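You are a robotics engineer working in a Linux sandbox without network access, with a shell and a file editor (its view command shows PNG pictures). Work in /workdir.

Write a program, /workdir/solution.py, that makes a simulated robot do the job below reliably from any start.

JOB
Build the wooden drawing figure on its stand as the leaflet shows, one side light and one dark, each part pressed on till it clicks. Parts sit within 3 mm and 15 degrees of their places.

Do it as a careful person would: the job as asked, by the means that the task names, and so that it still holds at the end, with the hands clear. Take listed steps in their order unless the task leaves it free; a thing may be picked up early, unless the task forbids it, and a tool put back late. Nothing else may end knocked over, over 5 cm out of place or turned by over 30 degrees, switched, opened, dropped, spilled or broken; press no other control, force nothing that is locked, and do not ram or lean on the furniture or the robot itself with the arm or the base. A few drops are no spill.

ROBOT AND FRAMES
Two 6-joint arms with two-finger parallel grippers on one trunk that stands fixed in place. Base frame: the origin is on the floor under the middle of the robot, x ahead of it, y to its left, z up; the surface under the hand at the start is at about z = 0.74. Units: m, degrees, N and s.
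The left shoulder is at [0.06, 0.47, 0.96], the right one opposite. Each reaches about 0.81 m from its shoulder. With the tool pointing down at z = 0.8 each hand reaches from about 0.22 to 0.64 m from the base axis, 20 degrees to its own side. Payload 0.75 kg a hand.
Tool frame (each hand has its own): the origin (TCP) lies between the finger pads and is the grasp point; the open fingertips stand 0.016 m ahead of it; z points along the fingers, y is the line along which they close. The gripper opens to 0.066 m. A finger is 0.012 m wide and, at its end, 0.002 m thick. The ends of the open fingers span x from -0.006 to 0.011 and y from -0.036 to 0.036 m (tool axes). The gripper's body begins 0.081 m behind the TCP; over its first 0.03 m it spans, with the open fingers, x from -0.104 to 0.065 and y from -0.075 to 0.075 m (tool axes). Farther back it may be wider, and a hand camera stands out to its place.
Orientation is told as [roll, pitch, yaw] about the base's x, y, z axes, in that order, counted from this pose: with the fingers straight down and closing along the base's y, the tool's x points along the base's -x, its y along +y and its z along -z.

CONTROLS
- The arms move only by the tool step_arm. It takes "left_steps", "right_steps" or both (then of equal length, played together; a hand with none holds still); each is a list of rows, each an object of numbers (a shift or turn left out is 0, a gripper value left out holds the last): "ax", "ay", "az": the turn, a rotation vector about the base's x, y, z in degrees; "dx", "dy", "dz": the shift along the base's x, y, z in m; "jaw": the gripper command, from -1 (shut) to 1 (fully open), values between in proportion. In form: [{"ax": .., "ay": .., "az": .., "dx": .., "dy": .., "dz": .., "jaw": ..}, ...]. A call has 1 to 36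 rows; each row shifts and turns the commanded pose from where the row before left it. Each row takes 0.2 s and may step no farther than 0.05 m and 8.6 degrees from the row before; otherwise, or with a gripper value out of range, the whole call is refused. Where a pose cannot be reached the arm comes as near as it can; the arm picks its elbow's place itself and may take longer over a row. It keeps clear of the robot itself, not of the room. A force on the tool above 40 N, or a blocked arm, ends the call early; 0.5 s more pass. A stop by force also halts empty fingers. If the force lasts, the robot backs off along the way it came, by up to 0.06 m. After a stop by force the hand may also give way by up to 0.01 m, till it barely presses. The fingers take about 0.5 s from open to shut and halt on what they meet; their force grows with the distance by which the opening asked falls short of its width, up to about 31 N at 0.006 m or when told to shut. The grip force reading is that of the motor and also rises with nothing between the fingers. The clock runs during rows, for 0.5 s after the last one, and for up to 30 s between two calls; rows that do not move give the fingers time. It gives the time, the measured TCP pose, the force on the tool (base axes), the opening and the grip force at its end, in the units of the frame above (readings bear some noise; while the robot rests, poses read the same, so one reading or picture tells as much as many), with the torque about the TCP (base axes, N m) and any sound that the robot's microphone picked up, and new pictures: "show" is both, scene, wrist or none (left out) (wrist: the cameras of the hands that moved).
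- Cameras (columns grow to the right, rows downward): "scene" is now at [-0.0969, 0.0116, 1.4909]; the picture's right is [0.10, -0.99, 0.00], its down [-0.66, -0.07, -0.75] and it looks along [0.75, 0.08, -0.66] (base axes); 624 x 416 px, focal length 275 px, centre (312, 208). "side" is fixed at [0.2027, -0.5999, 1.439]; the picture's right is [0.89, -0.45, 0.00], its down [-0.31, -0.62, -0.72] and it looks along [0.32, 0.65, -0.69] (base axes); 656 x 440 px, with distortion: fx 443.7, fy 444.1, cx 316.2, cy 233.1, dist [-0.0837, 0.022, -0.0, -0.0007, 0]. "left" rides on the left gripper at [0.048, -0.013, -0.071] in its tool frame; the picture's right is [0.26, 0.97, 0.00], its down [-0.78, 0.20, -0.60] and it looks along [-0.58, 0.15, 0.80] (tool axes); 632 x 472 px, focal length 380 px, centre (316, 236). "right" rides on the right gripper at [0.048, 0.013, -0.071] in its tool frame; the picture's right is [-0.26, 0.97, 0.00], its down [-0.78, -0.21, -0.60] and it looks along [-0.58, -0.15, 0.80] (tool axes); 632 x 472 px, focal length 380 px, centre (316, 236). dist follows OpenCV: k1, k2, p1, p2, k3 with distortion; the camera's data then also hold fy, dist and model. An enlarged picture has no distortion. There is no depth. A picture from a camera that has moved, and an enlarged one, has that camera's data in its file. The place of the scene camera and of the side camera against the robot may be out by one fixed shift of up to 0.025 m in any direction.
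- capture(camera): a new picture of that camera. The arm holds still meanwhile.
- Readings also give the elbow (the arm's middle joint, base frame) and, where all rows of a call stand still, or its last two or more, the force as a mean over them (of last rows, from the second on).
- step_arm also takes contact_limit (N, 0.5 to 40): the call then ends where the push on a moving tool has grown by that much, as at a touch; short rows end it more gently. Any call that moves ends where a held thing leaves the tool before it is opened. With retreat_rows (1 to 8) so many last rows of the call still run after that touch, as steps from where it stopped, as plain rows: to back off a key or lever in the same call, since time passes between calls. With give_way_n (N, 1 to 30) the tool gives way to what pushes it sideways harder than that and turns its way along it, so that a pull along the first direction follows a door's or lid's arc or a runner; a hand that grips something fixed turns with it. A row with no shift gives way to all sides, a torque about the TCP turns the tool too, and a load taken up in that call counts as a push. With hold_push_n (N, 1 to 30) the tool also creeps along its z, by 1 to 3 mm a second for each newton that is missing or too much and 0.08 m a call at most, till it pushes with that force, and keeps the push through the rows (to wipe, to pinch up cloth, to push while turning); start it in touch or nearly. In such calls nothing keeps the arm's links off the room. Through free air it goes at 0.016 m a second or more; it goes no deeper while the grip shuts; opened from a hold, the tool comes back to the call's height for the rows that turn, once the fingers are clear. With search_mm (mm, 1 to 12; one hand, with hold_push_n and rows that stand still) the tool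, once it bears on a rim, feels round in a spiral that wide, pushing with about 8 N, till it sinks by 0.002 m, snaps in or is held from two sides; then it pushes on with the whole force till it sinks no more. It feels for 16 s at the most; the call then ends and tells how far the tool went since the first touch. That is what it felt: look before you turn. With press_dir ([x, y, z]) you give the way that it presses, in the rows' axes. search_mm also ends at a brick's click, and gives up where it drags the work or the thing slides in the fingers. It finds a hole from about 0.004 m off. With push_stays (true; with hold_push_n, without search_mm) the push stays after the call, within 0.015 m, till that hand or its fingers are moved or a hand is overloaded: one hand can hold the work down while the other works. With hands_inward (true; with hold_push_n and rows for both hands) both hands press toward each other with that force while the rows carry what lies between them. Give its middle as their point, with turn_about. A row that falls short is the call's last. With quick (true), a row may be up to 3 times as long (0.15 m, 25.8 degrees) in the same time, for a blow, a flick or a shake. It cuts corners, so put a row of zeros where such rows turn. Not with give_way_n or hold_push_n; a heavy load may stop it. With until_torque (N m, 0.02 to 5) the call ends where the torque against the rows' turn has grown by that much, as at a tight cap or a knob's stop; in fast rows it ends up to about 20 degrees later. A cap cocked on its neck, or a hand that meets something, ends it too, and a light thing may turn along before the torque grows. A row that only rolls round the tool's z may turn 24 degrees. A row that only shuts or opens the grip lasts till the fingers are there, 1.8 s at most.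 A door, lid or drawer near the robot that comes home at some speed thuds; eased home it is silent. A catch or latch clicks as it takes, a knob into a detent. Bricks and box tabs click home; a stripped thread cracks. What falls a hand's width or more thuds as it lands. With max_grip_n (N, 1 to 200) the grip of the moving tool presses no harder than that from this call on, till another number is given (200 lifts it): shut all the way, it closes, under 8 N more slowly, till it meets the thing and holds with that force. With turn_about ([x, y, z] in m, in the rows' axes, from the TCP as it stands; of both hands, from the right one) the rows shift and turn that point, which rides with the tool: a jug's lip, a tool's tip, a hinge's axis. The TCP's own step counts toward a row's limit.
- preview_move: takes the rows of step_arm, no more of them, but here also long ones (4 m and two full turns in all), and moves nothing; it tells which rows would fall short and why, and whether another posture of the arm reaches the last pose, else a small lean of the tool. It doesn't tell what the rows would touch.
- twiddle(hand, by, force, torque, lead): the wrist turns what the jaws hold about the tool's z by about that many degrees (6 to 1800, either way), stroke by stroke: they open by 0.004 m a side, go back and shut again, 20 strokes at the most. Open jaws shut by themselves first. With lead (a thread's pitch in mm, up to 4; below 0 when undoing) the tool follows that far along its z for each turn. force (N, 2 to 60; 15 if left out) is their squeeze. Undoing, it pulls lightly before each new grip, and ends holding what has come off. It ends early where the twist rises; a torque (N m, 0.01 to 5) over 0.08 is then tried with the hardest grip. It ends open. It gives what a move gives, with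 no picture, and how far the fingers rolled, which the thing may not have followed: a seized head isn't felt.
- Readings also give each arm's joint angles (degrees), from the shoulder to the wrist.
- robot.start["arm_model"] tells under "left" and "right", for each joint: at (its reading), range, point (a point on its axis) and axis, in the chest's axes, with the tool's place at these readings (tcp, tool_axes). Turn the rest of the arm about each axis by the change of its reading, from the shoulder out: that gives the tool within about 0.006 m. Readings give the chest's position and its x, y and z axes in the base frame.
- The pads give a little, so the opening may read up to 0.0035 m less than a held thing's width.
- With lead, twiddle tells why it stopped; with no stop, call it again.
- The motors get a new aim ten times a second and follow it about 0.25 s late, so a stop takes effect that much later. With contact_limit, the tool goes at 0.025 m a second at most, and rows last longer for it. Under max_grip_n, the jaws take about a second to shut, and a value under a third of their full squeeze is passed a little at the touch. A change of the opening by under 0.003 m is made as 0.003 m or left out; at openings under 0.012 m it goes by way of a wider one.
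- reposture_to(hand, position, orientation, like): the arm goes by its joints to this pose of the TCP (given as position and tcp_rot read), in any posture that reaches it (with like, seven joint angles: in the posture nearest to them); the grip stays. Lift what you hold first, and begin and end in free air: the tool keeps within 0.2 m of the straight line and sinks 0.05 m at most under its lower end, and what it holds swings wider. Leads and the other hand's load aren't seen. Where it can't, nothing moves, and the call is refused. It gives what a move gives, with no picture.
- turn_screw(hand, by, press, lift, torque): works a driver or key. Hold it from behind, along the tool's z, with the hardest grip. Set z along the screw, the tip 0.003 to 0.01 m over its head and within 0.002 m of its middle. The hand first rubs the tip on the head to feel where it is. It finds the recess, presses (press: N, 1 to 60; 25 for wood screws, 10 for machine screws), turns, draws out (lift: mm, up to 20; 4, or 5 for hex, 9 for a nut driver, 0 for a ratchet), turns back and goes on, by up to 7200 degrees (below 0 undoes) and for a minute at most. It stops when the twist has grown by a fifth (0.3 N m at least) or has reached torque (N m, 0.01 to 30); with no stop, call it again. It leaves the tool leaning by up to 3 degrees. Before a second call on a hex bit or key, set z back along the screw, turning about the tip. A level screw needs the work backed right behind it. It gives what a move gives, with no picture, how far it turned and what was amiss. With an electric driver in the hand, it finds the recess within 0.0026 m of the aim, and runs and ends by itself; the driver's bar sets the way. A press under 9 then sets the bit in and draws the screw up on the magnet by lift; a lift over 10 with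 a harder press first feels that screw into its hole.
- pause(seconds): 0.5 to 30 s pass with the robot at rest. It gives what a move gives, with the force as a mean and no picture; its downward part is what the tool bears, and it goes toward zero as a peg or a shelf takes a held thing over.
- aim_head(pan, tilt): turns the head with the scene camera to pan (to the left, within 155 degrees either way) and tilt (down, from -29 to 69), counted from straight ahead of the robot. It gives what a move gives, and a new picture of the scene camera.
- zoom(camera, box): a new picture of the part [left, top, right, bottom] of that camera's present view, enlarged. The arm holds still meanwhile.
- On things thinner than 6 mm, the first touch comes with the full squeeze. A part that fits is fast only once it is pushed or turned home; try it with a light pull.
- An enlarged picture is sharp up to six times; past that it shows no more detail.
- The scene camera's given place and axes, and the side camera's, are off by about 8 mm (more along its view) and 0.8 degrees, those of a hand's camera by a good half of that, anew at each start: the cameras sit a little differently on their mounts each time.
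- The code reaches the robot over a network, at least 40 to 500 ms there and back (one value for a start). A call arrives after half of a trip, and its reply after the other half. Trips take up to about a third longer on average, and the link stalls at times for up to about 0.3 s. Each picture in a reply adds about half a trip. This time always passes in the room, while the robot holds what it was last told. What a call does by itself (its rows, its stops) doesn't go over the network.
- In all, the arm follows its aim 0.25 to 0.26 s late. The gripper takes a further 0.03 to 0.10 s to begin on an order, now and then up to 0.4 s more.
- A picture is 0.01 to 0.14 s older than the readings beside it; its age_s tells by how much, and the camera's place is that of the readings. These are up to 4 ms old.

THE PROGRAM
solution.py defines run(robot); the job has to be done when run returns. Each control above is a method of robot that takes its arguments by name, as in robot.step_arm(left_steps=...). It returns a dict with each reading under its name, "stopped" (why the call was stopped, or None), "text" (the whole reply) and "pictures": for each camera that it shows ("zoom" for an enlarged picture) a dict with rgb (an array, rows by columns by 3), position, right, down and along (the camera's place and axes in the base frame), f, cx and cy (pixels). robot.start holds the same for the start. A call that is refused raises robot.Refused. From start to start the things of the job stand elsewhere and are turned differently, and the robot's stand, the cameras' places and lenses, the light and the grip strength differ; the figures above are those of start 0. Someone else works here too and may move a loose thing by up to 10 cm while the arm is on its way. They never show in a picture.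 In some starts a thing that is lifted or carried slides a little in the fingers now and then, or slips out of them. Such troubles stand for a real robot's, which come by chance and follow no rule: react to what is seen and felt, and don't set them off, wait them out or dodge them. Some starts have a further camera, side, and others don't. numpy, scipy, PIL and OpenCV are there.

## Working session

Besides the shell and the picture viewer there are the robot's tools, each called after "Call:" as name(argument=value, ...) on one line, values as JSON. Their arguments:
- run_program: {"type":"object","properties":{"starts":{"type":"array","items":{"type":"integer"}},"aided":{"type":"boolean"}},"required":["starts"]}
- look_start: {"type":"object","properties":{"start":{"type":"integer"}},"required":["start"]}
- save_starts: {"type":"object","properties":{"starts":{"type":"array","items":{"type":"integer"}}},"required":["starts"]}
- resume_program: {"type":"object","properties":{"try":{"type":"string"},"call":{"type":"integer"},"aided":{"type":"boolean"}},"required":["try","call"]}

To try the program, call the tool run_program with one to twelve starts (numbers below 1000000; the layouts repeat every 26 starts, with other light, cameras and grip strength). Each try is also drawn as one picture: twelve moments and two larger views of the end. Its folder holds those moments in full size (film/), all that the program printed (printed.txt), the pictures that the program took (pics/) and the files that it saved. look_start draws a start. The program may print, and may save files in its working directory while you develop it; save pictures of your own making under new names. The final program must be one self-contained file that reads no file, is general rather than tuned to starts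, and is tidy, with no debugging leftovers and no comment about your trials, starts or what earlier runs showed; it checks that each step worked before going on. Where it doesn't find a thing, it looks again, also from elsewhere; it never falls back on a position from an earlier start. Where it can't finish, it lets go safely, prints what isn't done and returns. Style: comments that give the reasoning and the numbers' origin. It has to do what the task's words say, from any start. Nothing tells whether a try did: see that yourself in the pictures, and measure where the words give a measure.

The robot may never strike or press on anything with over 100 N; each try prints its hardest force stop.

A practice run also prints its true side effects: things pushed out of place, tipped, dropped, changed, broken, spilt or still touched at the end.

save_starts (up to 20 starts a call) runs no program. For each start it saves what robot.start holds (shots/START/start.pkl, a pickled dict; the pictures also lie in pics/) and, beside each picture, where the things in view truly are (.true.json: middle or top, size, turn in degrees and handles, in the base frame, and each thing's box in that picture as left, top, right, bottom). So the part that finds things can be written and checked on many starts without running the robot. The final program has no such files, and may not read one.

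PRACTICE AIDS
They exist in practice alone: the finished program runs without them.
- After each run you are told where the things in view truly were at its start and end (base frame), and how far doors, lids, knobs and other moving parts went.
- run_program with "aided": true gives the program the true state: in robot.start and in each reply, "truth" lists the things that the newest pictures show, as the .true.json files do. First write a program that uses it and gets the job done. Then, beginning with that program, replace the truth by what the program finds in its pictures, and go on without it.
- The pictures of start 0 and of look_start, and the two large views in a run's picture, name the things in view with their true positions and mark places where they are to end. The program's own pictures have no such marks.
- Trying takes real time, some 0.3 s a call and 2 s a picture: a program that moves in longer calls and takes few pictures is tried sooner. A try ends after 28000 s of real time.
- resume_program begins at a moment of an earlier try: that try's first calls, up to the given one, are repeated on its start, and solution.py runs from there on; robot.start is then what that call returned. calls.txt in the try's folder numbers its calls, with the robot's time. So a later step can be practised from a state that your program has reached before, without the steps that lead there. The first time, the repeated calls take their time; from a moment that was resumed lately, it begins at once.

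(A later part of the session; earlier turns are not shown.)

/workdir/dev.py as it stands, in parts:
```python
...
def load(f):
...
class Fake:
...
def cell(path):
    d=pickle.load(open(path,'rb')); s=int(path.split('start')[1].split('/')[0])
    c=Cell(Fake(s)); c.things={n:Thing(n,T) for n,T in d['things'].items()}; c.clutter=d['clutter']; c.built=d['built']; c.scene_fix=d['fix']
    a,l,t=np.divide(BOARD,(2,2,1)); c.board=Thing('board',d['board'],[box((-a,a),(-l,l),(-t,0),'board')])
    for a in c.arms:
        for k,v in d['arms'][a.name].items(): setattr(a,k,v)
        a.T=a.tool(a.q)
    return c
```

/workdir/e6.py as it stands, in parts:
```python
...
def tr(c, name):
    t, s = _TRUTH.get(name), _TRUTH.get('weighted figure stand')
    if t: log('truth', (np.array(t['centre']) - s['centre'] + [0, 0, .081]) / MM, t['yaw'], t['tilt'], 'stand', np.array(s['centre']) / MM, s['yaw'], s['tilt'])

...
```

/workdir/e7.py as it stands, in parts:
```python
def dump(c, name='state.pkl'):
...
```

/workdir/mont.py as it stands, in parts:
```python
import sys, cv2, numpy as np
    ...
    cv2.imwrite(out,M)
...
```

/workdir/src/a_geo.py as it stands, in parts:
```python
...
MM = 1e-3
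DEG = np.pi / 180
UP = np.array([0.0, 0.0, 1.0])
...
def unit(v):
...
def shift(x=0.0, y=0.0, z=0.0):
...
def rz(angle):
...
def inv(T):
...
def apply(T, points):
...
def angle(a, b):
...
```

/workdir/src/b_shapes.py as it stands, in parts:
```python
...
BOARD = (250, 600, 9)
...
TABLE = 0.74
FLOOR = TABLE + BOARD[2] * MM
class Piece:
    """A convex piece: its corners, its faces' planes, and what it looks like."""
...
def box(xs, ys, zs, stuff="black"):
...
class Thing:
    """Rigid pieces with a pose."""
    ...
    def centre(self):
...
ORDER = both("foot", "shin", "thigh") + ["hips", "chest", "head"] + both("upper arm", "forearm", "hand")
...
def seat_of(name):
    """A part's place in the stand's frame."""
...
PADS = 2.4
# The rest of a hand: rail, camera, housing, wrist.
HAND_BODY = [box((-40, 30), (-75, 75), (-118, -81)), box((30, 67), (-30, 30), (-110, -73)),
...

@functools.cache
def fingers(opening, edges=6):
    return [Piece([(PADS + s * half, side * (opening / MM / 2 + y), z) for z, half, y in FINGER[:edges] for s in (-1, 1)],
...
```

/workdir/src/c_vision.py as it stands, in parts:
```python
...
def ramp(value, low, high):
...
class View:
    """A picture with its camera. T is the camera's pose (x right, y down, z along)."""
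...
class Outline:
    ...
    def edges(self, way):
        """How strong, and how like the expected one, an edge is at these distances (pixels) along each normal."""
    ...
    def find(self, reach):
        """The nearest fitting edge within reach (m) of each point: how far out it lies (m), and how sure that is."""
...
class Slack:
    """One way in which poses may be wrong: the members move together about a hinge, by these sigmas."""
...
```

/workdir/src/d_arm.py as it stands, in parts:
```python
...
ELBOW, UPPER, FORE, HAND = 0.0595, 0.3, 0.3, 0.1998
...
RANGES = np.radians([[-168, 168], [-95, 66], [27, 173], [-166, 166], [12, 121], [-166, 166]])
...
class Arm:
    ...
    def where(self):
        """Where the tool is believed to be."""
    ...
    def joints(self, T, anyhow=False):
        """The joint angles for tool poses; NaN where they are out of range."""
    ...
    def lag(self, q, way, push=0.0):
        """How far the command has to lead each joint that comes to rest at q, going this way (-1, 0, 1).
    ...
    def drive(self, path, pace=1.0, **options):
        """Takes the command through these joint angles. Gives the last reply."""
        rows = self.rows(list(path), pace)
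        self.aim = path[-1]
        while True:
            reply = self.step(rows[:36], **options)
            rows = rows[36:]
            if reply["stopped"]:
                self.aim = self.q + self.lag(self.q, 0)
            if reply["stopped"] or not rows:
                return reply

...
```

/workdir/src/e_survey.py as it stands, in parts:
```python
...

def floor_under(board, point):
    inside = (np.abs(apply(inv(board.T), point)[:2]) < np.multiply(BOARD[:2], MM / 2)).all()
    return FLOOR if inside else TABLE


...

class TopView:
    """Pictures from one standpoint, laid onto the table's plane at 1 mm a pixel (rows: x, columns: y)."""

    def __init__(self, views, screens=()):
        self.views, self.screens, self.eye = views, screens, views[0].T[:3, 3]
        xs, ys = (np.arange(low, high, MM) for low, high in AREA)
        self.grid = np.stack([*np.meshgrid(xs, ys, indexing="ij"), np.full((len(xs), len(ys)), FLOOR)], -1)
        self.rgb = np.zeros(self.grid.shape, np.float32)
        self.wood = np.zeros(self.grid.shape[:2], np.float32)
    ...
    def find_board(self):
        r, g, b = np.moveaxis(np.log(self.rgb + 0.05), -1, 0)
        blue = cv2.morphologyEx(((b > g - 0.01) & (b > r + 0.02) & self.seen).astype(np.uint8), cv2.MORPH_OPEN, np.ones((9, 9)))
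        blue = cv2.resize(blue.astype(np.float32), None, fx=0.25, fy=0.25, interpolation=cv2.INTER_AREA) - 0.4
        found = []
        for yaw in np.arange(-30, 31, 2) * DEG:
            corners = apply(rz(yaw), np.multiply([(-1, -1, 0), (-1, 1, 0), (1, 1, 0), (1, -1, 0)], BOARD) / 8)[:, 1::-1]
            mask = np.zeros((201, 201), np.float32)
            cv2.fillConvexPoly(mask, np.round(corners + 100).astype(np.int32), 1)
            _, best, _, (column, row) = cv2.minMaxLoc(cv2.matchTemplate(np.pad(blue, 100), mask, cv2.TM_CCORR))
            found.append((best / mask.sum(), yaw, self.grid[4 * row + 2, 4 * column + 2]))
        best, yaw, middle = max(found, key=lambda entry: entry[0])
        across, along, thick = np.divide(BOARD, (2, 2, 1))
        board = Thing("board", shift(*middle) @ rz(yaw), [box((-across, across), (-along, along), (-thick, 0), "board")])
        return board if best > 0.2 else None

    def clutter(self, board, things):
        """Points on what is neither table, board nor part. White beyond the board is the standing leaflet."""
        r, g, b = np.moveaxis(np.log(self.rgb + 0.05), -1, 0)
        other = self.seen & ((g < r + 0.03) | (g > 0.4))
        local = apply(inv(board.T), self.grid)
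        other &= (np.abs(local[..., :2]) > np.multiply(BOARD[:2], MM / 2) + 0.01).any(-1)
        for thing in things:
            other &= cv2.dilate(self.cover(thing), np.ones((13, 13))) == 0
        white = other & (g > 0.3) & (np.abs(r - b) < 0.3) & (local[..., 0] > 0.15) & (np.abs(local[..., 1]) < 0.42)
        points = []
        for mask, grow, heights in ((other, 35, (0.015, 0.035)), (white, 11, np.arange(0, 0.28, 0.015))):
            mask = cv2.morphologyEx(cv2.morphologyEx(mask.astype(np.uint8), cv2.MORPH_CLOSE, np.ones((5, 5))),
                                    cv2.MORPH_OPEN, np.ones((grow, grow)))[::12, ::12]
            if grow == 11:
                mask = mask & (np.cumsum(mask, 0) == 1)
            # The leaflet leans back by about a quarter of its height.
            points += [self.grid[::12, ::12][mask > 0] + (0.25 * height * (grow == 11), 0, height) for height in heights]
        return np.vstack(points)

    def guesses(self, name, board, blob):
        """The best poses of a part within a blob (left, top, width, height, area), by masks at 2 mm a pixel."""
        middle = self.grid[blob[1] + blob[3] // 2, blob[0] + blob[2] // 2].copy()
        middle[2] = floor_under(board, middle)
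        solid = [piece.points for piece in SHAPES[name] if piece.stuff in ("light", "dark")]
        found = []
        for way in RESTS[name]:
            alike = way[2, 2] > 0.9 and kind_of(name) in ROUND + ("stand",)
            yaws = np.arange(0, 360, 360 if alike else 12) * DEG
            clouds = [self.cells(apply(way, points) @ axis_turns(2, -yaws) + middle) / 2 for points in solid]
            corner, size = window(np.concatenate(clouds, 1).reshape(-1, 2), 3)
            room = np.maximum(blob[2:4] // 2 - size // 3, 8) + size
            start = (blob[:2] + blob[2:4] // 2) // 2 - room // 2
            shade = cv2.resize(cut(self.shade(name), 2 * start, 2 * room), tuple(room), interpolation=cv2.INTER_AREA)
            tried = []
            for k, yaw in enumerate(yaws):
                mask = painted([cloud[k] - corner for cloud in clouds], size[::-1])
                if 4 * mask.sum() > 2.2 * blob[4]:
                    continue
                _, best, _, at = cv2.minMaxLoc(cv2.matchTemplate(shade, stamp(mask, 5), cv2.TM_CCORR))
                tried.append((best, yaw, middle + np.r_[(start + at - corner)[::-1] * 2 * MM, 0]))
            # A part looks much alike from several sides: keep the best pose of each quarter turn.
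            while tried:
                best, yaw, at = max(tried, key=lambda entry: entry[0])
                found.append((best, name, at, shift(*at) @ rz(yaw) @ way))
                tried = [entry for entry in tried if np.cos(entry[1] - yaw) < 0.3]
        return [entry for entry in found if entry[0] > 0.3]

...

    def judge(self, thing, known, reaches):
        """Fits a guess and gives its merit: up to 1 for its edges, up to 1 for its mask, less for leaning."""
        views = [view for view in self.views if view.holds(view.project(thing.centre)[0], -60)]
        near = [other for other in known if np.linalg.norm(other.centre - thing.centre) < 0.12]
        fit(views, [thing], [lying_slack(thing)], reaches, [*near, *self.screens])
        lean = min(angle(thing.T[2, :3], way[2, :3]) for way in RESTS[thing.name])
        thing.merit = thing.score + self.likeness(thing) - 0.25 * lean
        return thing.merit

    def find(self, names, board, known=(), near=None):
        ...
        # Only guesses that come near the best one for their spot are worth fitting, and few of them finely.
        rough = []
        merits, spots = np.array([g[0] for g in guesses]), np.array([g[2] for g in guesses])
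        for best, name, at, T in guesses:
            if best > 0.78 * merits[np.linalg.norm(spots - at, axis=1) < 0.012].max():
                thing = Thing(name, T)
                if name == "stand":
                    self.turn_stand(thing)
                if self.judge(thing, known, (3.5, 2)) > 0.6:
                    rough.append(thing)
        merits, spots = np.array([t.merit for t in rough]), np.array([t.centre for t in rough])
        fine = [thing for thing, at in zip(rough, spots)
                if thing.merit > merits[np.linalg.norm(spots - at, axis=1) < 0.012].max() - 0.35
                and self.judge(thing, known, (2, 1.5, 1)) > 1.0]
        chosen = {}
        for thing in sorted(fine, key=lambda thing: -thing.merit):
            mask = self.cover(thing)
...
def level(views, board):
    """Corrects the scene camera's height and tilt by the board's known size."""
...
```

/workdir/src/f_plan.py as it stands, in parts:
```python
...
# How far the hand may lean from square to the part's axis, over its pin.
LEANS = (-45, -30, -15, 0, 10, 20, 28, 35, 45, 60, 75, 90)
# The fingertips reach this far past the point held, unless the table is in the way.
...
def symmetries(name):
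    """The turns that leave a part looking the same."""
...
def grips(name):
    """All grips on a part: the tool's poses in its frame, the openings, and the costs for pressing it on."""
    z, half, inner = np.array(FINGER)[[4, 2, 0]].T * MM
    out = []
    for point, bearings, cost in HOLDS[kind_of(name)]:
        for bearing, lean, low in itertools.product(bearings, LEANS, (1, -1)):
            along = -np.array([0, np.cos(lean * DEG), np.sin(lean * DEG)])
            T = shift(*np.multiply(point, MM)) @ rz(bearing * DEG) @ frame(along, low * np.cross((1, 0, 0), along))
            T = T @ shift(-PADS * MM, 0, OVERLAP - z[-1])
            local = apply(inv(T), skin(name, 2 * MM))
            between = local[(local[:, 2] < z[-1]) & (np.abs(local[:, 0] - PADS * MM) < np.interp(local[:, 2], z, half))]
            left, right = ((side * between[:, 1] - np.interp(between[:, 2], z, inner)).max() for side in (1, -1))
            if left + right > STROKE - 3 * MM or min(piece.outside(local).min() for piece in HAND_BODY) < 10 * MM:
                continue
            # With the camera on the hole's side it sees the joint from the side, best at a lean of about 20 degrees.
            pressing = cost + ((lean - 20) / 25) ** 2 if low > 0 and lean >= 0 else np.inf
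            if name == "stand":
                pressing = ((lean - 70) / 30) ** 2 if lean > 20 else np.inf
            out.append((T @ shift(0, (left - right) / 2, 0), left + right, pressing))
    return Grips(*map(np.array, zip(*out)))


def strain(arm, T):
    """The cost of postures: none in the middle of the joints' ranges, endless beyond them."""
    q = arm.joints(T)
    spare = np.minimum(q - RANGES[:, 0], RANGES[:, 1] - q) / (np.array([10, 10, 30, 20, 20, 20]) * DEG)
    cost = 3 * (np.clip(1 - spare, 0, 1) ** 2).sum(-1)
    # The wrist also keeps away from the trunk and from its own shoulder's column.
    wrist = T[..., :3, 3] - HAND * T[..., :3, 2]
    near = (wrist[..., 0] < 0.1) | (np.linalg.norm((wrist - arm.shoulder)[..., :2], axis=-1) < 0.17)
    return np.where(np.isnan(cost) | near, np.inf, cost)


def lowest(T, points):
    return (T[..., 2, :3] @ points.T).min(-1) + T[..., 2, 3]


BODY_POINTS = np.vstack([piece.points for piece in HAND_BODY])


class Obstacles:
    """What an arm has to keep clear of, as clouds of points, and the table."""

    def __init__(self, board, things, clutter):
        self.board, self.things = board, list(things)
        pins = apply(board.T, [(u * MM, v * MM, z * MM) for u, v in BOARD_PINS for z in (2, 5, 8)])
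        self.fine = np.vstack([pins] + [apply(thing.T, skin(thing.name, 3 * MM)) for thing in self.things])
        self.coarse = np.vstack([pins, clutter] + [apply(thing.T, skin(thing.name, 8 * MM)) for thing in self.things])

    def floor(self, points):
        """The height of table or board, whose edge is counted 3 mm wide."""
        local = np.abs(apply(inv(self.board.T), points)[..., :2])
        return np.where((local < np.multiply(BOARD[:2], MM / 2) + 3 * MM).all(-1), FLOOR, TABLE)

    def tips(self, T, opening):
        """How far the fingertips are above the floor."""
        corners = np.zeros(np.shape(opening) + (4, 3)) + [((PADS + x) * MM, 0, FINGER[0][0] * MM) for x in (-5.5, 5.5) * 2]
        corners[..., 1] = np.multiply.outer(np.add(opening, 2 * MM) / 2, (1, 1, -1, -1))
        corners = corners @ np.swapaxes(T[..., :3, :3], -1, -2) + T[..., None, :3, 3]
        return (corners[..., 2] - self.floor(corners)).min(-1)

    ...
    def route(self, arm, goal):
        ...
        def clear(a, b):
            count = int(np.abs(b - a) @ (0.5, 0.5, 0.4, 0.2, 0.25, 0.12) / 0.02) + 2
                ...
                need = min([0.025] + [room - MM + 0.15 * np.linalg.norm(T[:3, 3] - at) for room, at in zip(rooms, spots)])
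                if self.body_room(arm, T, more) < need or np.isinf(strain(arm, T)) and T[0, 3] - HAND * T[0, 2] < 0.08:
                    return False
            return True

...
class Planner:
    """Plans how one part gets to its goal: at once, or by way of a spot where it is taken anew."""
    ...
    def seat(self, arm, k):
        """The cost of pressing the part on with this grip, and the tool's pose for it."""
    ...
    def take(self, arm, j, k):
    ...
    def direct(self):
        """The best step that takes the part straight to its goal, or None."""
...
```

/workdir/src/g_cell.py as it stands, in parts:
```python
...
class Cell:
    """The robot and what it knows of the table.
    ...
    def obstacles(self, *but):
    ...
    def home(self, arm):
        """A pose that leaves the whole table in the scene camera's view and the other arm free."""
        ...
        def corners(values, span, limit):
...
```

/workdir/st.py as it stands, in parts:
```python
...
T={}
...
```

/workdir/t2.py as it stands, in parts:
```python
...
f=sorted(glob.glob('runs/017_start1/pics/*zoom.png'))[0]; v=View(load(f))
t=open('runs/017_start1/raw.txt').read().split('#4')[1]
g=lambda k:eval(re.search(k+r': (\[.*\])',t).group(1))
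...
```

View /workdir/v/a.png

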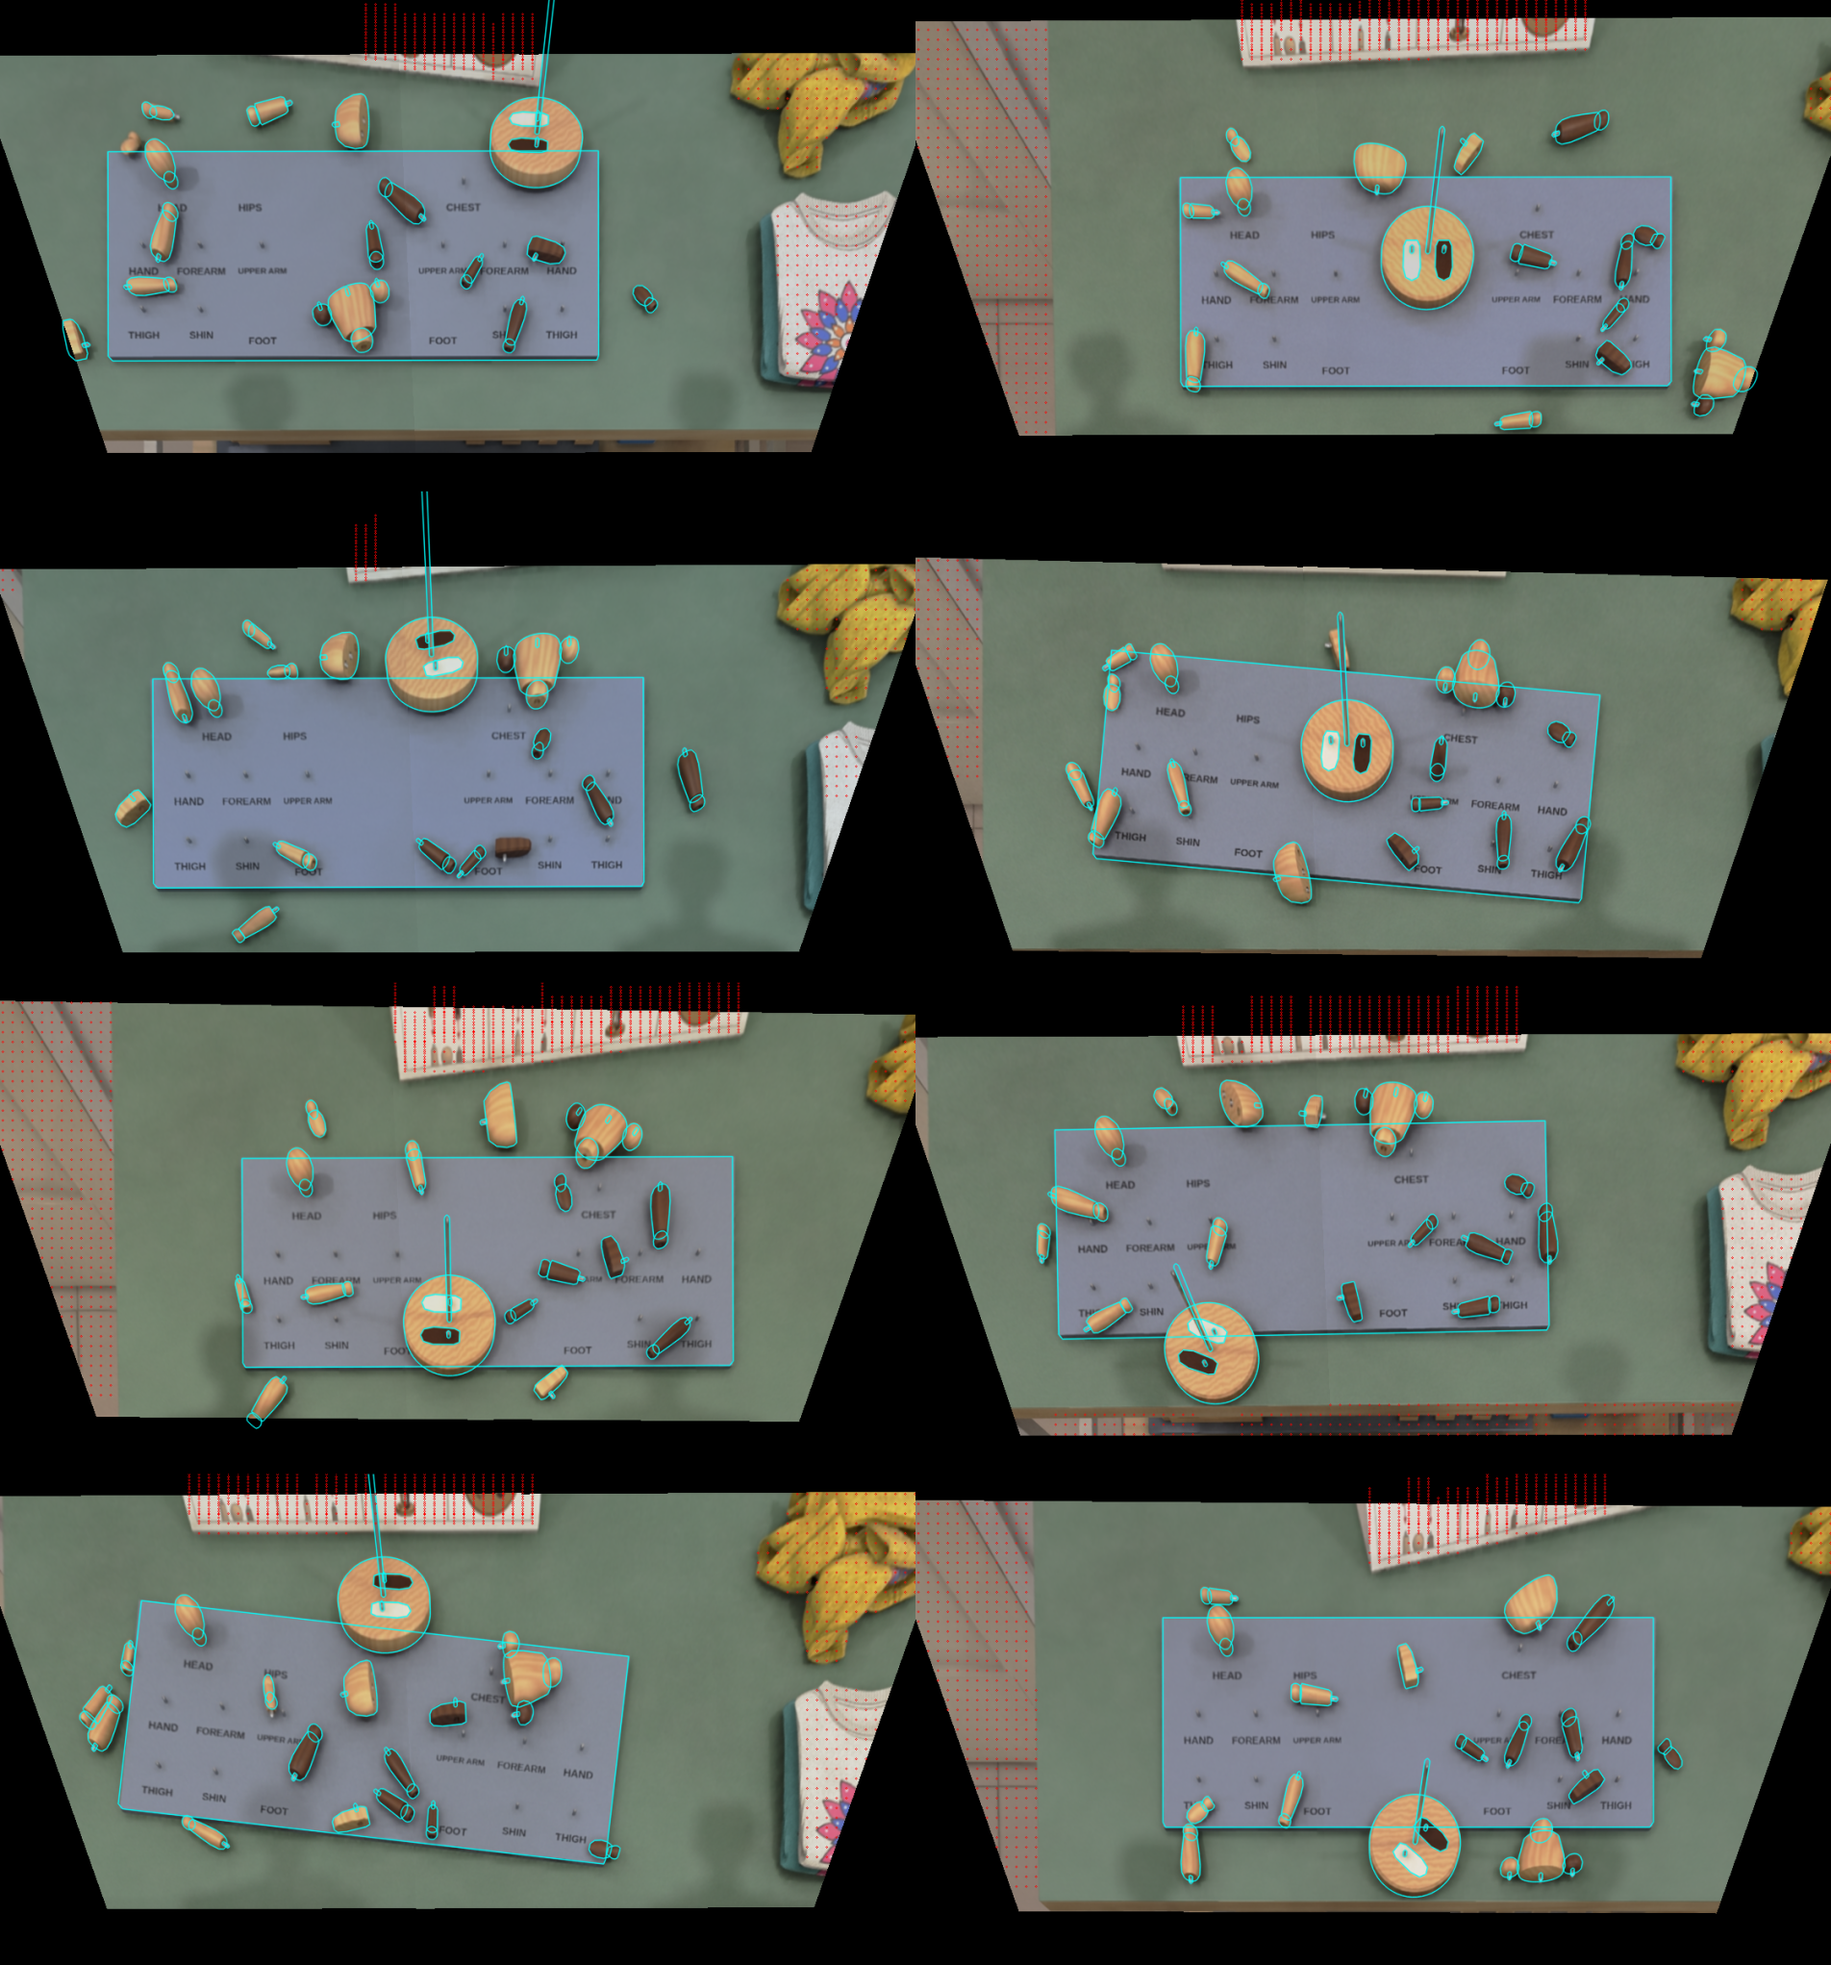

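```bash
cd /workdir; sed -i "s/split('#4')\[1\]/split('#3')[1]/" t2.py; python3 t2.py
```

```text
0.045270730775883464 [-2.1   0.14  0.86] [ 1.68 -0.32 -0.01]
```

View /workdir/v/a.png

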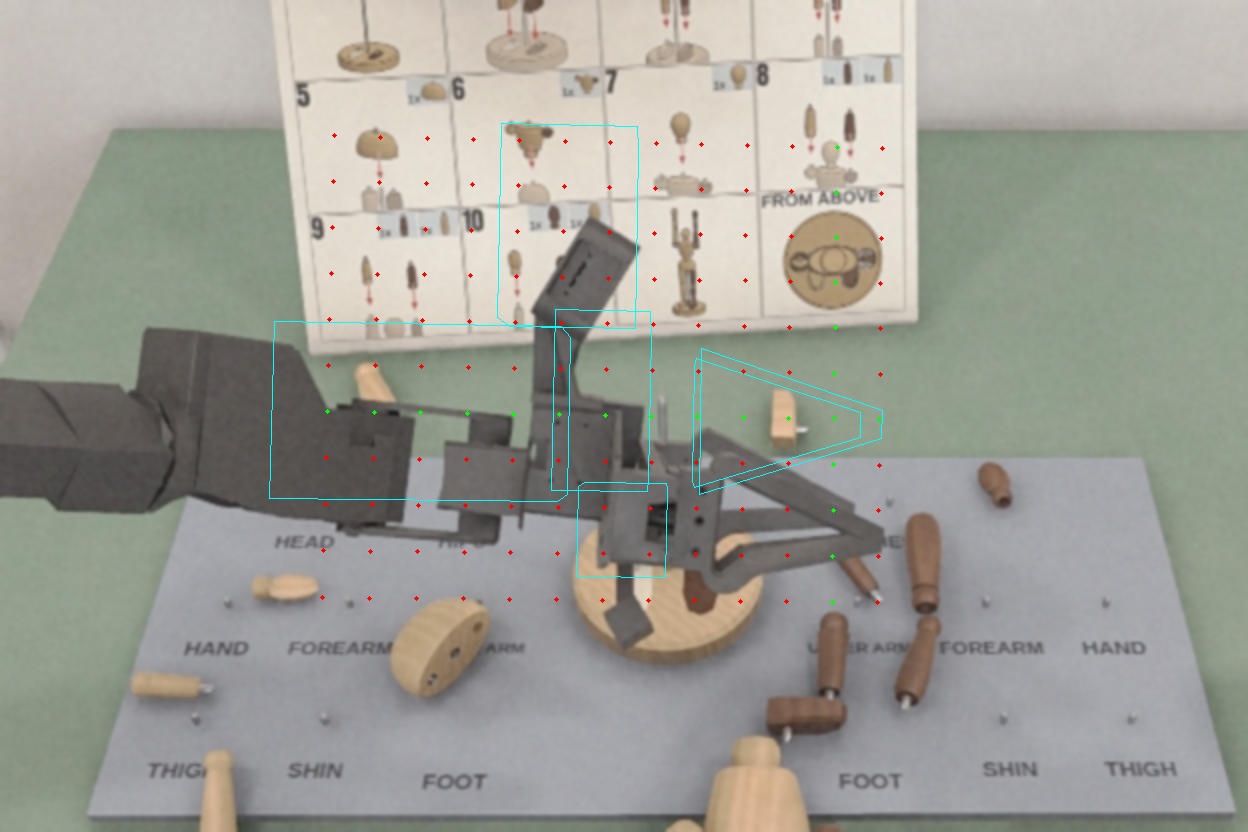

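```bash
cd /workdir; python3 - <<'E'
s=open('src/b_shapes.py').read()
a=s.index('# The rest of a hand'); b=s.index('@functools.cache\ndef fingers')
s=s[:a]+'''# The rest of a hand, from its outline (x, z) and half width: rail, camera, bracket opposite the camera, wrist.
HAND_BODY = [Piece([(x, side * half, z) for x, z in outline for side in (-1, 1)], "black") for outline, half in (
    ([(-38, -81), (30, -81), (30, -112), (-38, -112)], 75),
    ([(65, -83), (57, -70), (40, -79), (25, -88), (48, -93)], 24),
    ([(-106, -92), (-117, -116), (-74, -141), (-36, -138), (-36, -110)], 25),
    ([(-36, -112), (36, -112), (36, -235), (-36, -235)], 36))]


'''+s[b:]
open('src/b_shapes.py','w').write(s)
s=open('src/f_plan.py').read()
s=s.replace("LEANS = (-45, -30, -15, 0, 10, 20, 28, 35, 45, 60, 75, 90)","LEANS = (-40, -28, -15, 0, 10, 20, 28, 34, 40, 48, 60, 75, 90)")
a=s.index('def strain'); b=s.index('def lowest')
s=s[:a]+'''BODY_POINTS = np.vstack([piece.points for piece in HAND_BODY])


def on_robot(arm, T):
    """Whether the hand is where the robot won't let it go: at its own base or by the arm's column."""
    points = np.vstack([BODY_POINTS[::2] * (1, 0, 1), np.multiply([(0, -1, 0.5), (0, 1, 0.5), (0, -2, -3), (0, 2, -3)], 0.036)])
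    x, y, z = np.moveaxis(points @ np.swapaxes(T[..., :3, :3], -1, -2) + (T[..., None, :3, 3] - arm.shoulder), -1, 0)
    return ((x < 0.14) & (z < -0.118) | (x < 0.178) & (z < -0.178) | (np.hypot(x, y) < np.where(z < -0.07, 0.18, 0.13))).any(-1)


def strain(arm, T):
    """The cost of postures: none in the middle of the joints' ranges, endless beyond them."""
    q = arm.joints(T)
    spare = np.minimum(q - RANGES[:, 0], RANGES[:, 1] - q) / (np.array([10, 10, 30, 20, 20, 20]) * DEG)
    cost = 3 * (np.clip(1 - spare, 0, 1) ** 2).sum(-1)
    fair = ~np.isnan(cost)
    fair[fair] = ~on_robot(arm, T[fair])
    return np.where(fair, cost, np.inf)


'''+s[b:]
s=s.replace('''BODY_POINTS = np.vstack([piece.points for piece in HAND_BODY])


class Obstacles''','class Obstacles')
s=s.replace("or np.isinf(strain(arm, T)) and T[0, 3] - HAND * T[0, 2] < 0.08:","or on_robot(arm, T):")
open('src/f_plan.py','w').write(s)
s=open('src/d_arm.py').read()
s=s.replace('''            if reply["stopped"]:
                self.aim = self.q + self.lag(self.q, 0)
            if reply''','''            # A row that falls short ends the call, too, and leaves the command where the arm got to.
            if "out of reach" in reply["text"]:
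                reply["stopped"] = "out of reach"
            if reply["stopped"]:
                self.aim = self.q + self.lag(self.q, 0)
            if reply''')
open('src/d_arm.py','w').write(s)
E
mkdir -p states; cat > mkstates.py <<'E'
from dev import *
from st import T as TR
for s,run in [(s,'004') for s in (2,5,7,10,11,12,14,16)]+[(1,'012'),(4,'012')]:
    V=[View(load(f)) for f in sorted(glob.glob(f'runs/{run}_start{s}/pics/*zoom.png'))]
    board=TopView(V).find_board(); level(V,board); top=TopView(V); F=top.find(['stand']+ORDER,board)
    m=np.median([t.centre-TR[s]['weighted figure stand' if n=='stand' else n]['centre'] for n,t in F.items() if n!='stand'],0)*(1,1,0); B=shift(*-m)
    os.makedirs(f'states/start{s}',exist_ok=True)
    c=Cell(Fake(s))
    pickle.dump(dict(things={n:B@t.T for n,t in F.items()},board=B@board.T,clutter=apply(B,top.clutter(board,F.values())),fix=np.eye(4),built=[],
      arms={a.name:dict(aim=a.joints(c.home(a)),q=a.joints(c.home(a))) for a in c.arms}),open(f'states/start{s}/state.pkl','wb'))
E
export OMP_NUM_THREADS=1 OPENBLAS_NUM_THREADS=1; time python3 mkstates.py
cat > t1.py <<'E'
from dev import *
for s in (1,4,7,16):
  c=cell(f'states/start{s}/state.pkl'); out=[]; t0=time.time()
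  for name in ORDER:
    if name not in c.things: c.things[name]=Thing(name,c.things['stand'].T @ seat_of(name)); c.built.append(name); continue
    thing = c.things[name]; goal = c.things['stand'].T @ seat_of(name)
    p = Planner(c.arms, thing, goal[None], c.obstacles(thing), c.spent, Obstacles(c.board, c.figure, c.clutter)); st=p.direct()
    out.append(name+('(%.1f)'%thing.T[2,0] if 'foot' in name else '')+':'+('-' if st is None else '%s%.1f'%(st.arm.name[0],st.cost)))
    thing.T=goal; c.built.append(name)
  print(s,'%.1f'%(time.time()-t0),', '.join(out))
E
python3 t1.py
```

```text
1 3.4 light foot(1.0):-, dark foot(1.0):-, light shin:-, dark shin:-, light thigh:l0.3, dark thigh:-, hips:l2.3, chest:-, head:l0.1, dark upper arm:r0.1, light forearm:l1.7, dark forearm:-, light hand:-, dark hand:-
4 0.8 light foot(1.0):-, dark foot(1.0):-, light shin:l0.0, dark shin:-, light thigh:l0.0, dark thigh:r0.1, hips:-, chest:r5.7, head:l0.1, light upper arm:-, dark upper arm:-, light forearm:l1.0, dark forearm:r3.6, light hand:-, dark hand:-
7 1.0 light foot(1.0):-, dark foot(1.0):-, light shin:l1.9, dark shin:r3.7, light thigh:l0.1, dark thigh:r1.5, hips:-, chest:r1.7, head:l0.1, light upper arm:-, dark upper arm:r0.2, light forearm:l2.1, dark forearm:r1.9, light hand:-, dark hand:-
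16 1.0 dark foot(1.0):r9.1, light shin:l0.4, dark shin:r0.6, light thigh:l0.0, dark thigh:-, hips:-, chest:-, head:l0.3, light upper arm:l0.4, dark upper arm:r0.3, light forearm:l2.7, dark forearm:r0.1, light hand:l5.2, dark hand:-
real	3m6.043s
user	3m4.653s
sys	0m1.334s
```

```bash
cd /workdir; python3 - <<'E'
s=open('src/f_plan.py').read()
s=s.replace('''            # With the camera on the hole's side it sees the joint from the side, best at a lean of about 20 degrees.
            pressing = cost + ((lean - 20) / 25) ** 2 if low > 0 and lean >= 0 else np.inf
''','''            # A hand that leans little leaves the joint in view; with its camera on the hole's side it sees the joint itself.
            pressing = cost + ((lean - 20) / 30) ** 2 + 0.5 * (low < 0) if lean > -20 else np.inf
''')
s=s.replace("(-40, -28, -15, 0, 10, 20, 28, 34, 40, 48, 60, 75, 90)","(-40, -28, -15, 0, 10, 20, 28, 34, 40, 46, 60, 75, 90)")
open('src/f_plan.py','w').write(s)
E
cat > t1.py <<'E'
from dev import *
for s in (1,4,7,16):
  c=cell(f'states/start{s}/state.pkl'); out=[]; t0=time.time()
  for name in ORDER:
    if name not in c.things: c.things[name]=Thing(name,c.things['stand'].T @ seat_of(name)); c.built.append(name); continue
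    thing = c.things[name]; goal = c.things['stand'].T @ seat_of(name)
    p = Planner(c.arms, thing, goal[None], c.obstacles(thing), c.spent, Obstacles(c.board, c.figure, c.clutter)); st=p.direct()
    why=''
    if st is None:
        for a in c.arms:
            cost=p.takes[a][1]; tk=np.array([any(np.isfinite(p.take(a,j,k)) for j in np.argsort(cost[:,k])[:2] if np.isfinite(cost[j,k])) for k in range(cost.shape[1])])
            se=np.array([np.isfinite(p.seat(a,k)[0]) for k in range(cost.shape[1])])
            why+=' %s t%d/%d s%d/%d b%d'%(a.name[0],tk.sum(),np.isfinite(cost).any(0).sum(),se.sum(),np.isfinite(p.seats[a][1]).any(0).sum(),(tk&se).sum())
    out.append(name+':'+('-'+str(thing.centre[:2])+why if st is None else '%s%.1f'%(st.arm.name[0],st.cost)))
    thing.T=goal; c.built.append(name)
  print(s,'%.1f'%(time.time()-t0),', '.join(out))
E
export OMP_NUM_THREADS=1 OPENBLAS_NUM_THREADS=1;python3 t1.py
```

```text
1 12.9 light foot:-[ 0.6  -0.05] l t0/0 s12/28 b0 r t0/0 s8/16 b0, dark foot:-[ 0.37 -0.06] l t0/0 s8/20 b0 r t0/0 s12/20 b0, light shin:-[0.31 0.25] l t26/26 s40/48 b0 r t0/0 s29/41 b0, dark shin:-[ 0.41 -0.12] l t0/0 s33/44 b0 r t0/0 s40/44 b0, light thigh:l0.3, dark thigh:-[ 0.48 -0.13] l t0/0 s56/56 b0 r t0/0 s56/56 b0, hips:l2.3, chest:-[ 0.32 -0.03] l t3/5 s26/26 b0 r t3/6 s24/24 b0, head:l0.1, dark upper arm:r0.1, light forearm:l1.5, dark forearm:-[ 0.47 -0.09] l t0/0 s48/48 b0 r t0/0 s50/50 b0, light hand:-[0.46 0.25] l t0/0 s32/32 b0 r t0/0 s12/16 b0, dark hand:-[ 0.54 -0.18] l t0/0 s17/23 b0 r t0/0 s26/26 b0
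4 8.2 light foot:-[0.34 0.09] l t22/24 s12/30 b0 r t2/2 s2/6 b0, dark foot:-[ 0.36 -0.02] l t1/1 s8/28 b0 r t2/2 s8/10 b0, light shin:l0.0, dark shin:-[ 0.36 -0.08] l t0/0 s38/51 b0 r t0/0 s38/39 b0, light thigh:l0.0, dark thigh:r0.1, hips:l7.7, chest:r5.7, head:l0.1, light upper arm:-[0.59 0.02] l t0/0 s60/60 b0 r t0/0 s32/43 b0, dark upper arm:-[ 0.44 -0.04] l t0/0 s54/54 b0 r t0/0 s48/48 b0, light forearm:l0.8, dark forearm:r3.4, light hand:-[0.35 0.35] l t0/0 s33/33 b0 r t0/0 s4/8 b0, dark hand:-[0.61 0.1 ] l t0/0 s24/30 b0 r t0/0 s20/20 b0
7 3.5 light foot:-[ 0.59 -0.13] l t0/0 s7/8 b0 r t5/5 s7/27 b0, dark foot:-[ 0.34 -0.31] l t0/0 s2/6 b0 r t0/0 s11/31 b0, light shin:l1.9, dark shin:r3.6, light thigh:l0.1, dark thigh:r1.5, hips:-[ 0.56 -0.02] l t0/6 s32/32 b0 r t0/18 s63/63 b0, chest:r1.7, head:l0.1, light upper arm:-[ 0.27 -0.2 ] l t0/0 s48/48 b0 r t0/0 s54/54 b0, dark upper arm:r0.1, light forearm:l2.1, dark forearm:r1.7, light hand:-[0.61 0.15] l t2/2 s20/20 b0 r t0/0 s28/32 b0, dark hand:-[ 0.49 -0.35] l t0/0 s2/8 b0 r t14/14 s36/36 b0
16 4.8 dark foot:r9.0, light shin:l0.4, dark shin:r0.6, light thigh:l0.0, dark thigh:-[ 0.36 -0.25] l t0/0 s56/56 b0 r t0/0 s56/56 b0, hips:-[0.31 0.1 ] l t4/4 s58/58 b0 r t4/4 s47/47 b0, chest:-[ 0.56 -0.13] l t0/0 s26/26 b0 r t6/6 s24/24 b0, head:l0.3, light upper arm:l0.4, dark upper arm:r0.2, light forearm:l2.5, dark forearm:r0.1, light hand:l2.6, dark hand:-[ 0.49 -0.23] l t0/0 s18/24 b0 r t13/13 s26/26 b0
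```

```bash
cd /workdir; cat > t2.py <<'E'
from dev import *
for s in (1,4,7,16):
  c=cell(f'states/start{s}/state.pkl')
  print(s,' '.join('%s:%.1f'%(''.join(w[:2] for w in n.split()),(lowest(t.T,t.points)-floor_under(c.board,t.centre))/MM) for n,t in c.things.items()))
c=cell(f'states/start1/state.pkl'); t=c.things['dark shin']; ob=c.obstacles(t); a=c.arms[1]; g=grips(t.name)
T=(t.T[None,None]@symmetries(t.name))[0][:,None]@g.poses
j=np.argmax(-T[:,6,2,2]); T=T[j]; print(ob.tips(T,g.widths+.013)[:24]/MM, a.joints(T[:24],True)/DEG)
E
python3 t2.py
```

```text
1 he:5.9 liha:-4.8 daha:-2.6 hi:-3.8 dath:-17.0 lifo:-1.0 st:1.8 lith:2.9 lish:3.2 dash:-6.6 lifo:-3.4 dafo:-9.0 dafo:-3.5 daupar:-3.5 ch:-15.1
4 liha:-2.9 he:6.2 daupar:-9.4 dath:-4.6 lish:3.4 st:2.6 lith:6.1 dafo:-4.8 ch:-8.1 liupar:-1.8 dash:-8.0 lifo:-1.7 lifo:-1.3 dafo:-3.3 hi:-0.6 daha:0.1
7 lith:-3.0 he:3.2 liha:0.4 dath:-0.6 lish:-4.0 liupar:-7.0 hi:-1.1 st:1.4 daupar:-2.7 dafo:-7.6 dafo:-2.8 lifo:-0.8 dash:-4.8 daha:-0.5 lifo:-5.4 ch:-2.5
16 he:1.9 lish:-1.8 dash:-0.8 liha:-0.1 liupar:-2.0 dath:-8.9 st:1.0 lith:-0.8 ch:1.3 dafo:-2.6 daha:-0.3 hi:-5.9 daupar:-1.2 dafo:0.5 lifo:-2.8
[-9.58 -9.58 -9.73 -9.73 -9.37 -9.37 -8.31 -8.31 -8.87 -8.87 -9.43 -9.43 -9.66 -9.66 -9.69 -9.69 -9.6  -9.6  -9.41 -9.41 -8.52 -8.52 -6.97 -6.97] [[  31.97   60.85   58.56   33.82   87.31 -140.34]
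 [  31.69   61.8    57.25   33.68   87.75   39.67]
 [  34.83   53.2    69.18   27.28   74.38 -138.45]
 [  34.47   53.97   68.1    27.13   74.79   41.42]
 [  38.73   46.67   78.64   18.87   61.08 -132.72]
 [  38.29   47.25   77.76   18.75   61.48   47.01]
 [  44.14   41.54   87.28    4.69   47.77 -119.63]
 [  43.62   41.88   86.61    4.71   48.13   59.87]
 [  48.14   39.7    91.69   -9.13   41.4  -105.69]
 [  47.59   39.87   91.17   -8.97   41.69   73.61]
 [  52.28   39.22   94.96  -26.36   38.44  -87.87]
 [  51.73   39.2    94.6   -26.08   38.61   91.29]
 [  55.57   39.84   96.72  -40.69   39.09  -72.81]
 [  55.03   39.68   96.48  -40.42   39.15  106.33]
 [  57.95   40.88   97.51  -50.44   41.25  -62.43]
 [  57.43   40.61   97.38  -50.22   41.25  116.75]
 [  60.21   42.38   97.86  -58.75   44.58  -53.48]
 [  59.72   42.01   97.82  -58.6    44.52  125.79]
 [  62.31   44.33   97.74  -65.52   48.77  -46.07]
 [  61.86   43.86   97.81  -65.45   48.69  133.29]
 [  66.4    50.35   95.71  -76.5    60.55  -34.01]
 [  66.07   49.7    96.01  -76.56   60.45  145.54]
 [  69.22   58.56   90.9   -83.83   74.43  -26.9 ]
 [  69.04   57.77   91.44  -83.91   74.37  152.83]]
```

```bash
cd /workdir; python3 - <<'E'
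s=open('src/e_survey.py').read()
a=s.index('def floor_under'); b=s.index('class TopView')
s=s[:a]+'''class Board(Thing):
    """The board that the kit lies on. Its frame is at the middle of its top."""

    def __init__(self, T):
        across, along, thick = np.divide(BOARD, (2, 2, 1))
        super().__init__("board", T, [box((-across, across), (-along, along), (-thick, 0), "board")])

    def inside(self, points):
        """How far points lie within its edges."""
        return (np.multiply(BOARD[:2], MM / 2) - np.abs(apply(inv(self.T), points)[..., :2])).min(-1)

    def floor(self, points):
        """The height of what lies under points. The step is spread over 8 mm, as places are no surer."""
        return TABLE + (FLOOR - TABLE) * ramp(self.inside(points), -1 * MM, 7 * MM)

    def bear(self, thing, eye):
        """Slides a thing along the line of sight till it rests on table or board; a picture hardly tells its distance."""
        way = unit(thing.centre - eye)
        for _ in range(3):
            points = apply(thing.T, thing.points)
            high = (points[:, 2] - self.floor(points)).min()
            thing.T = shift(*(way / -way[2] if way[2] < -0.4 else -UP) * high * 0.9) @ thing.T


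def lying_slack(thing, shifts=4.0, turns=10.0):
    """A loose thing may be off in the table's plane; it may also lean on a pin or the board's edge."""
    return Slack([thing], shift(*thing.centre), (shifts, shifts, 0.4), (turns / 2, turns / 2, turns))


'''+s[b:]
s=s.replace('''        across, along, thick = np.divide(BOARD, (2, 2, 1))
        board = Thing("board", shift(*middle) @ rz(yaw), [box((-across, across), (-along, along), (-thick, 0), "board")])
        return board if best > 0.2 else None
''','''        return Board(shift(*middle) @ rz(yaw)) if best > 0.2 else None
''')
s=s.replace("middle[2] = floor_under(board, middle)","middle[2] = board.floor(middle)")
s=s.replace("def judge(self, thing, known, reaches):","def judge(self, thing, board, known, reaches):")
s=s.replace('''[*near, *self.screens])
''','''[*near, *self.screens])
        board.bear(thing, self.eye)
''')
s=s.replace("self.judge(thing, known,","self.judge(thing, board, known,")
s=s.replace('''        other = self.seen & ((g < r + 0.03) | (g > 0.4))
        local = apply(inv(board.T), self.grid)
        other &= (np.abs(local[..., :2]) > np.multiply(BOARD[:2], MM / 2) + 0.01).any(-1)
''','''        other = self.seen & ((g < r + 0.03) | (g > 0.4)) & (board.inside(self.grid) < -0.01)
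        local = apply(inv(board.T), self.grid)
''')
open('src/e_survey.py','w').write(s)
s=open('src/f_plan.py').read()
a=s.index('    def floor(self, points):'); b=s.index('    def tips(')
s=s[:a]+s[b:]
s=s.replace('''"""How far the fingertips are above the floor."""''','''"""How far the fingertips are above the floor, with the board counted 3 mm wider."""''')
s=s.replace("(corners[..., 2] - self.floor(corners)).min(-1)","(corners[..., 2] - np.where(self.board.inside(corners) > -3 * MM, FLOOR, TABLE)).min(-1)")
open('src/f_plan.py','w').write(s)
s=open('dev.py').read()
s=s.replace("""a,l,t=np.divide(BOARD,(2,2,1)); c.board=Thing('board',d['board'],[box((-a,a),(-l,l),(-t,0),'board')])""","c.board=Board(d['board'])")
open('dev.py','w').write(s)
s=open('mkstates.py').read()
s=s.replace("for s,run in [(s,'004') for s in (2,5,7,10,11,12,14,16)]+[(1,'012'),(4,'012')]:","for s,run in [(s,'012' if s in (1,4) else '004') for s in map(int,sys.argv[1:])]:")
s=s.replace("    os.makedirs","""    d={n:t.centre-TR[s]['weighted figure stand' if n=='stand' else n]['centre']-m for n,t in F.items()}
    print(s,'missing',[n for n in ORDER if n not in F],' '.join('%s:%.2f/%.2f/%d,%d/%d'%(n,t.score,t.merit,np.linalg.norm(d[n][:2])/MM,d[n][2]/MM,angle(t.T[:3,2],UP)/DEG-TR[s]['weighted figure stand' if n=='stand' else n]['tilt']) for n,t in F.items() if t.merit<1.4 or np.linalg.norm(d[n])>.009))
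    os.makedirs""")
open('mkstates.py','w').write(s)
E
export OMP_NUM_THREADS=1 OPENBLAS_NUM_THREADS=1; (python3 mkstates.py 1 2 5 7 10 &  python3 mkstates.py 4 11 12 14 16; wait); python3 t1.py
```

```text
1 missing ['light upper arm'] stand:0.83/1.71/1,-71/0 chest:0.41/1.21/3,0/-17
2 missing [] stand:0.90/1.73/8,-70/0 light forearm:0.64/1.38/4,1/-5 light foot:0.77/1.31/4,0/-2 light hand:0.46/1.02/0,0/35
5 missing [] stand:0.80/1.68/1,-71/1
7 missing [] stand:0.85/1.70/1,-70/1 chest:0.52/1.33/6,0/0
10 missing ['dark foot', 'light hand'] stand:0.89/1.70/4,-70/-2 light forearm:0.76/1.52/10,1/-3
4 missing [] stand:0.84/1.71/1,-71/0 dark hand:0.62/1.10/1,0/0
11 missing [] stand:0.62/1.46/5,-69/0 light foot:0.52/1.21/8,0/-71
12 missing [] stand:0.88/1.70/2,-70/-2 light hand:0.79/1.60/184,20/-80 light forearm:0.58/1.22/186,-7/6 light upper arm:0.52/1.03/3,0/-2
14 missing [] stand:0.80/1.64/4,-71/0 light forearm:0.70/1.38/5,1/-6
16 missing ['light foot'] stand:0.84/1.71/1,-71/0
1 14.9 light foot:-[ 0.6  -0.05] l t0/0 s10/26 b0 r t0/0 s7/14 b0, dark foot:-[ 0.37 -0.06] l t5/8 s7/18 b0 r t11/16 s10/19 b0, light shin:-[0.31 0.25] l t25/25 s40/46 b0 r t0/0 s29/41 b0, dark shin:r0.1, light thigh:l0.2, dark thigh:r0.2, hips:l2.2, chest:-[ 0.31 -0.03] l t11/15 s26/26 b0 r t18/28 s24/24 b0, head:l0.3, dark upper arm:r0.1, light forearm:l0.0, dark forearm:r1.8, light hand:-[0.46 0.24] l t12/14 s32/32 b0 r t0/0 s12/16 b0, dark hand:r5.2
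4 10.3 light foot:-[0.34 0.09] l t35/36 s10/27 b0 r t5/5 s2/5 b0, dark foot:-[ 0.36 -0.03] l t17/24 s7/26 b0 r t18/20 s5/7 b0, light shin:l0.0, dark shin:r0.0, light thigh:l0.0, dark thigh:r0.1, hips:l8.8, chest:r2.4, head:l0.3, light upper arm:-[0.59 0.02] l t0/0 s60/60 b0 r t1/2 s33/44 b0, dark upper arm:r0.5, light forearm:l0.2, dark forearm:r1.2, light hand:l4.8, dark hand:-[0.61 0.1 ] l t0/0 s24/30 b0 r t0/0 s20/20 b0
7 6.7 light foot:-[ 0.6  -0.13] l t0/0 s6/8 b0 r t5/5 s7/27 b0, dark foot:r9.5, light shin:l0.0, dark shin:r1.6, light thigh:l0.1, dark thigh:r1.2, hips:-[ 0.56 -0.02] l t0/6 s32/32 b0 r t0/23 s62/62 b0, chest:-[ 0.32 -0.44] l t0/0 s22/22 b0 r t24/24 s28/28 b0, head:l0.1, light upper arm:-[ 0.27 -0.19] l t0/0 s48/48 b0 r t0/0 s54/54 b0, dark upper arm:r0.0, light forearm:l0.1, dark forearm:r0.0, light hand:-[0.61 0.15] l t0/0 s20/20 b0 r t0/0 s28/32 b0, dark hand:r4.8
16 4.7 dark foot:r7.8, light shin:l0.0, dark shin:r0.5, light thigh:l0.0, dark thigh:r0.3, hips:-[0.31 0.1 ] l t12/12 s58/58 b0 r t10/10 s46/46 b0, chest:-[ 0.55 -0.13] l t0/0 s26/26 b0 r t8/8 s24/24 b0, head:l0.4, light upper arm:l0.3, dark upper arm:r0.2, light forearm:l0.8, dark forearm:r0.3, light hand:l2.5, dark hand:-[ 0.49 -0.23] l t0/0 s18/24 b0 r t15/15 s26/26 b0
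```

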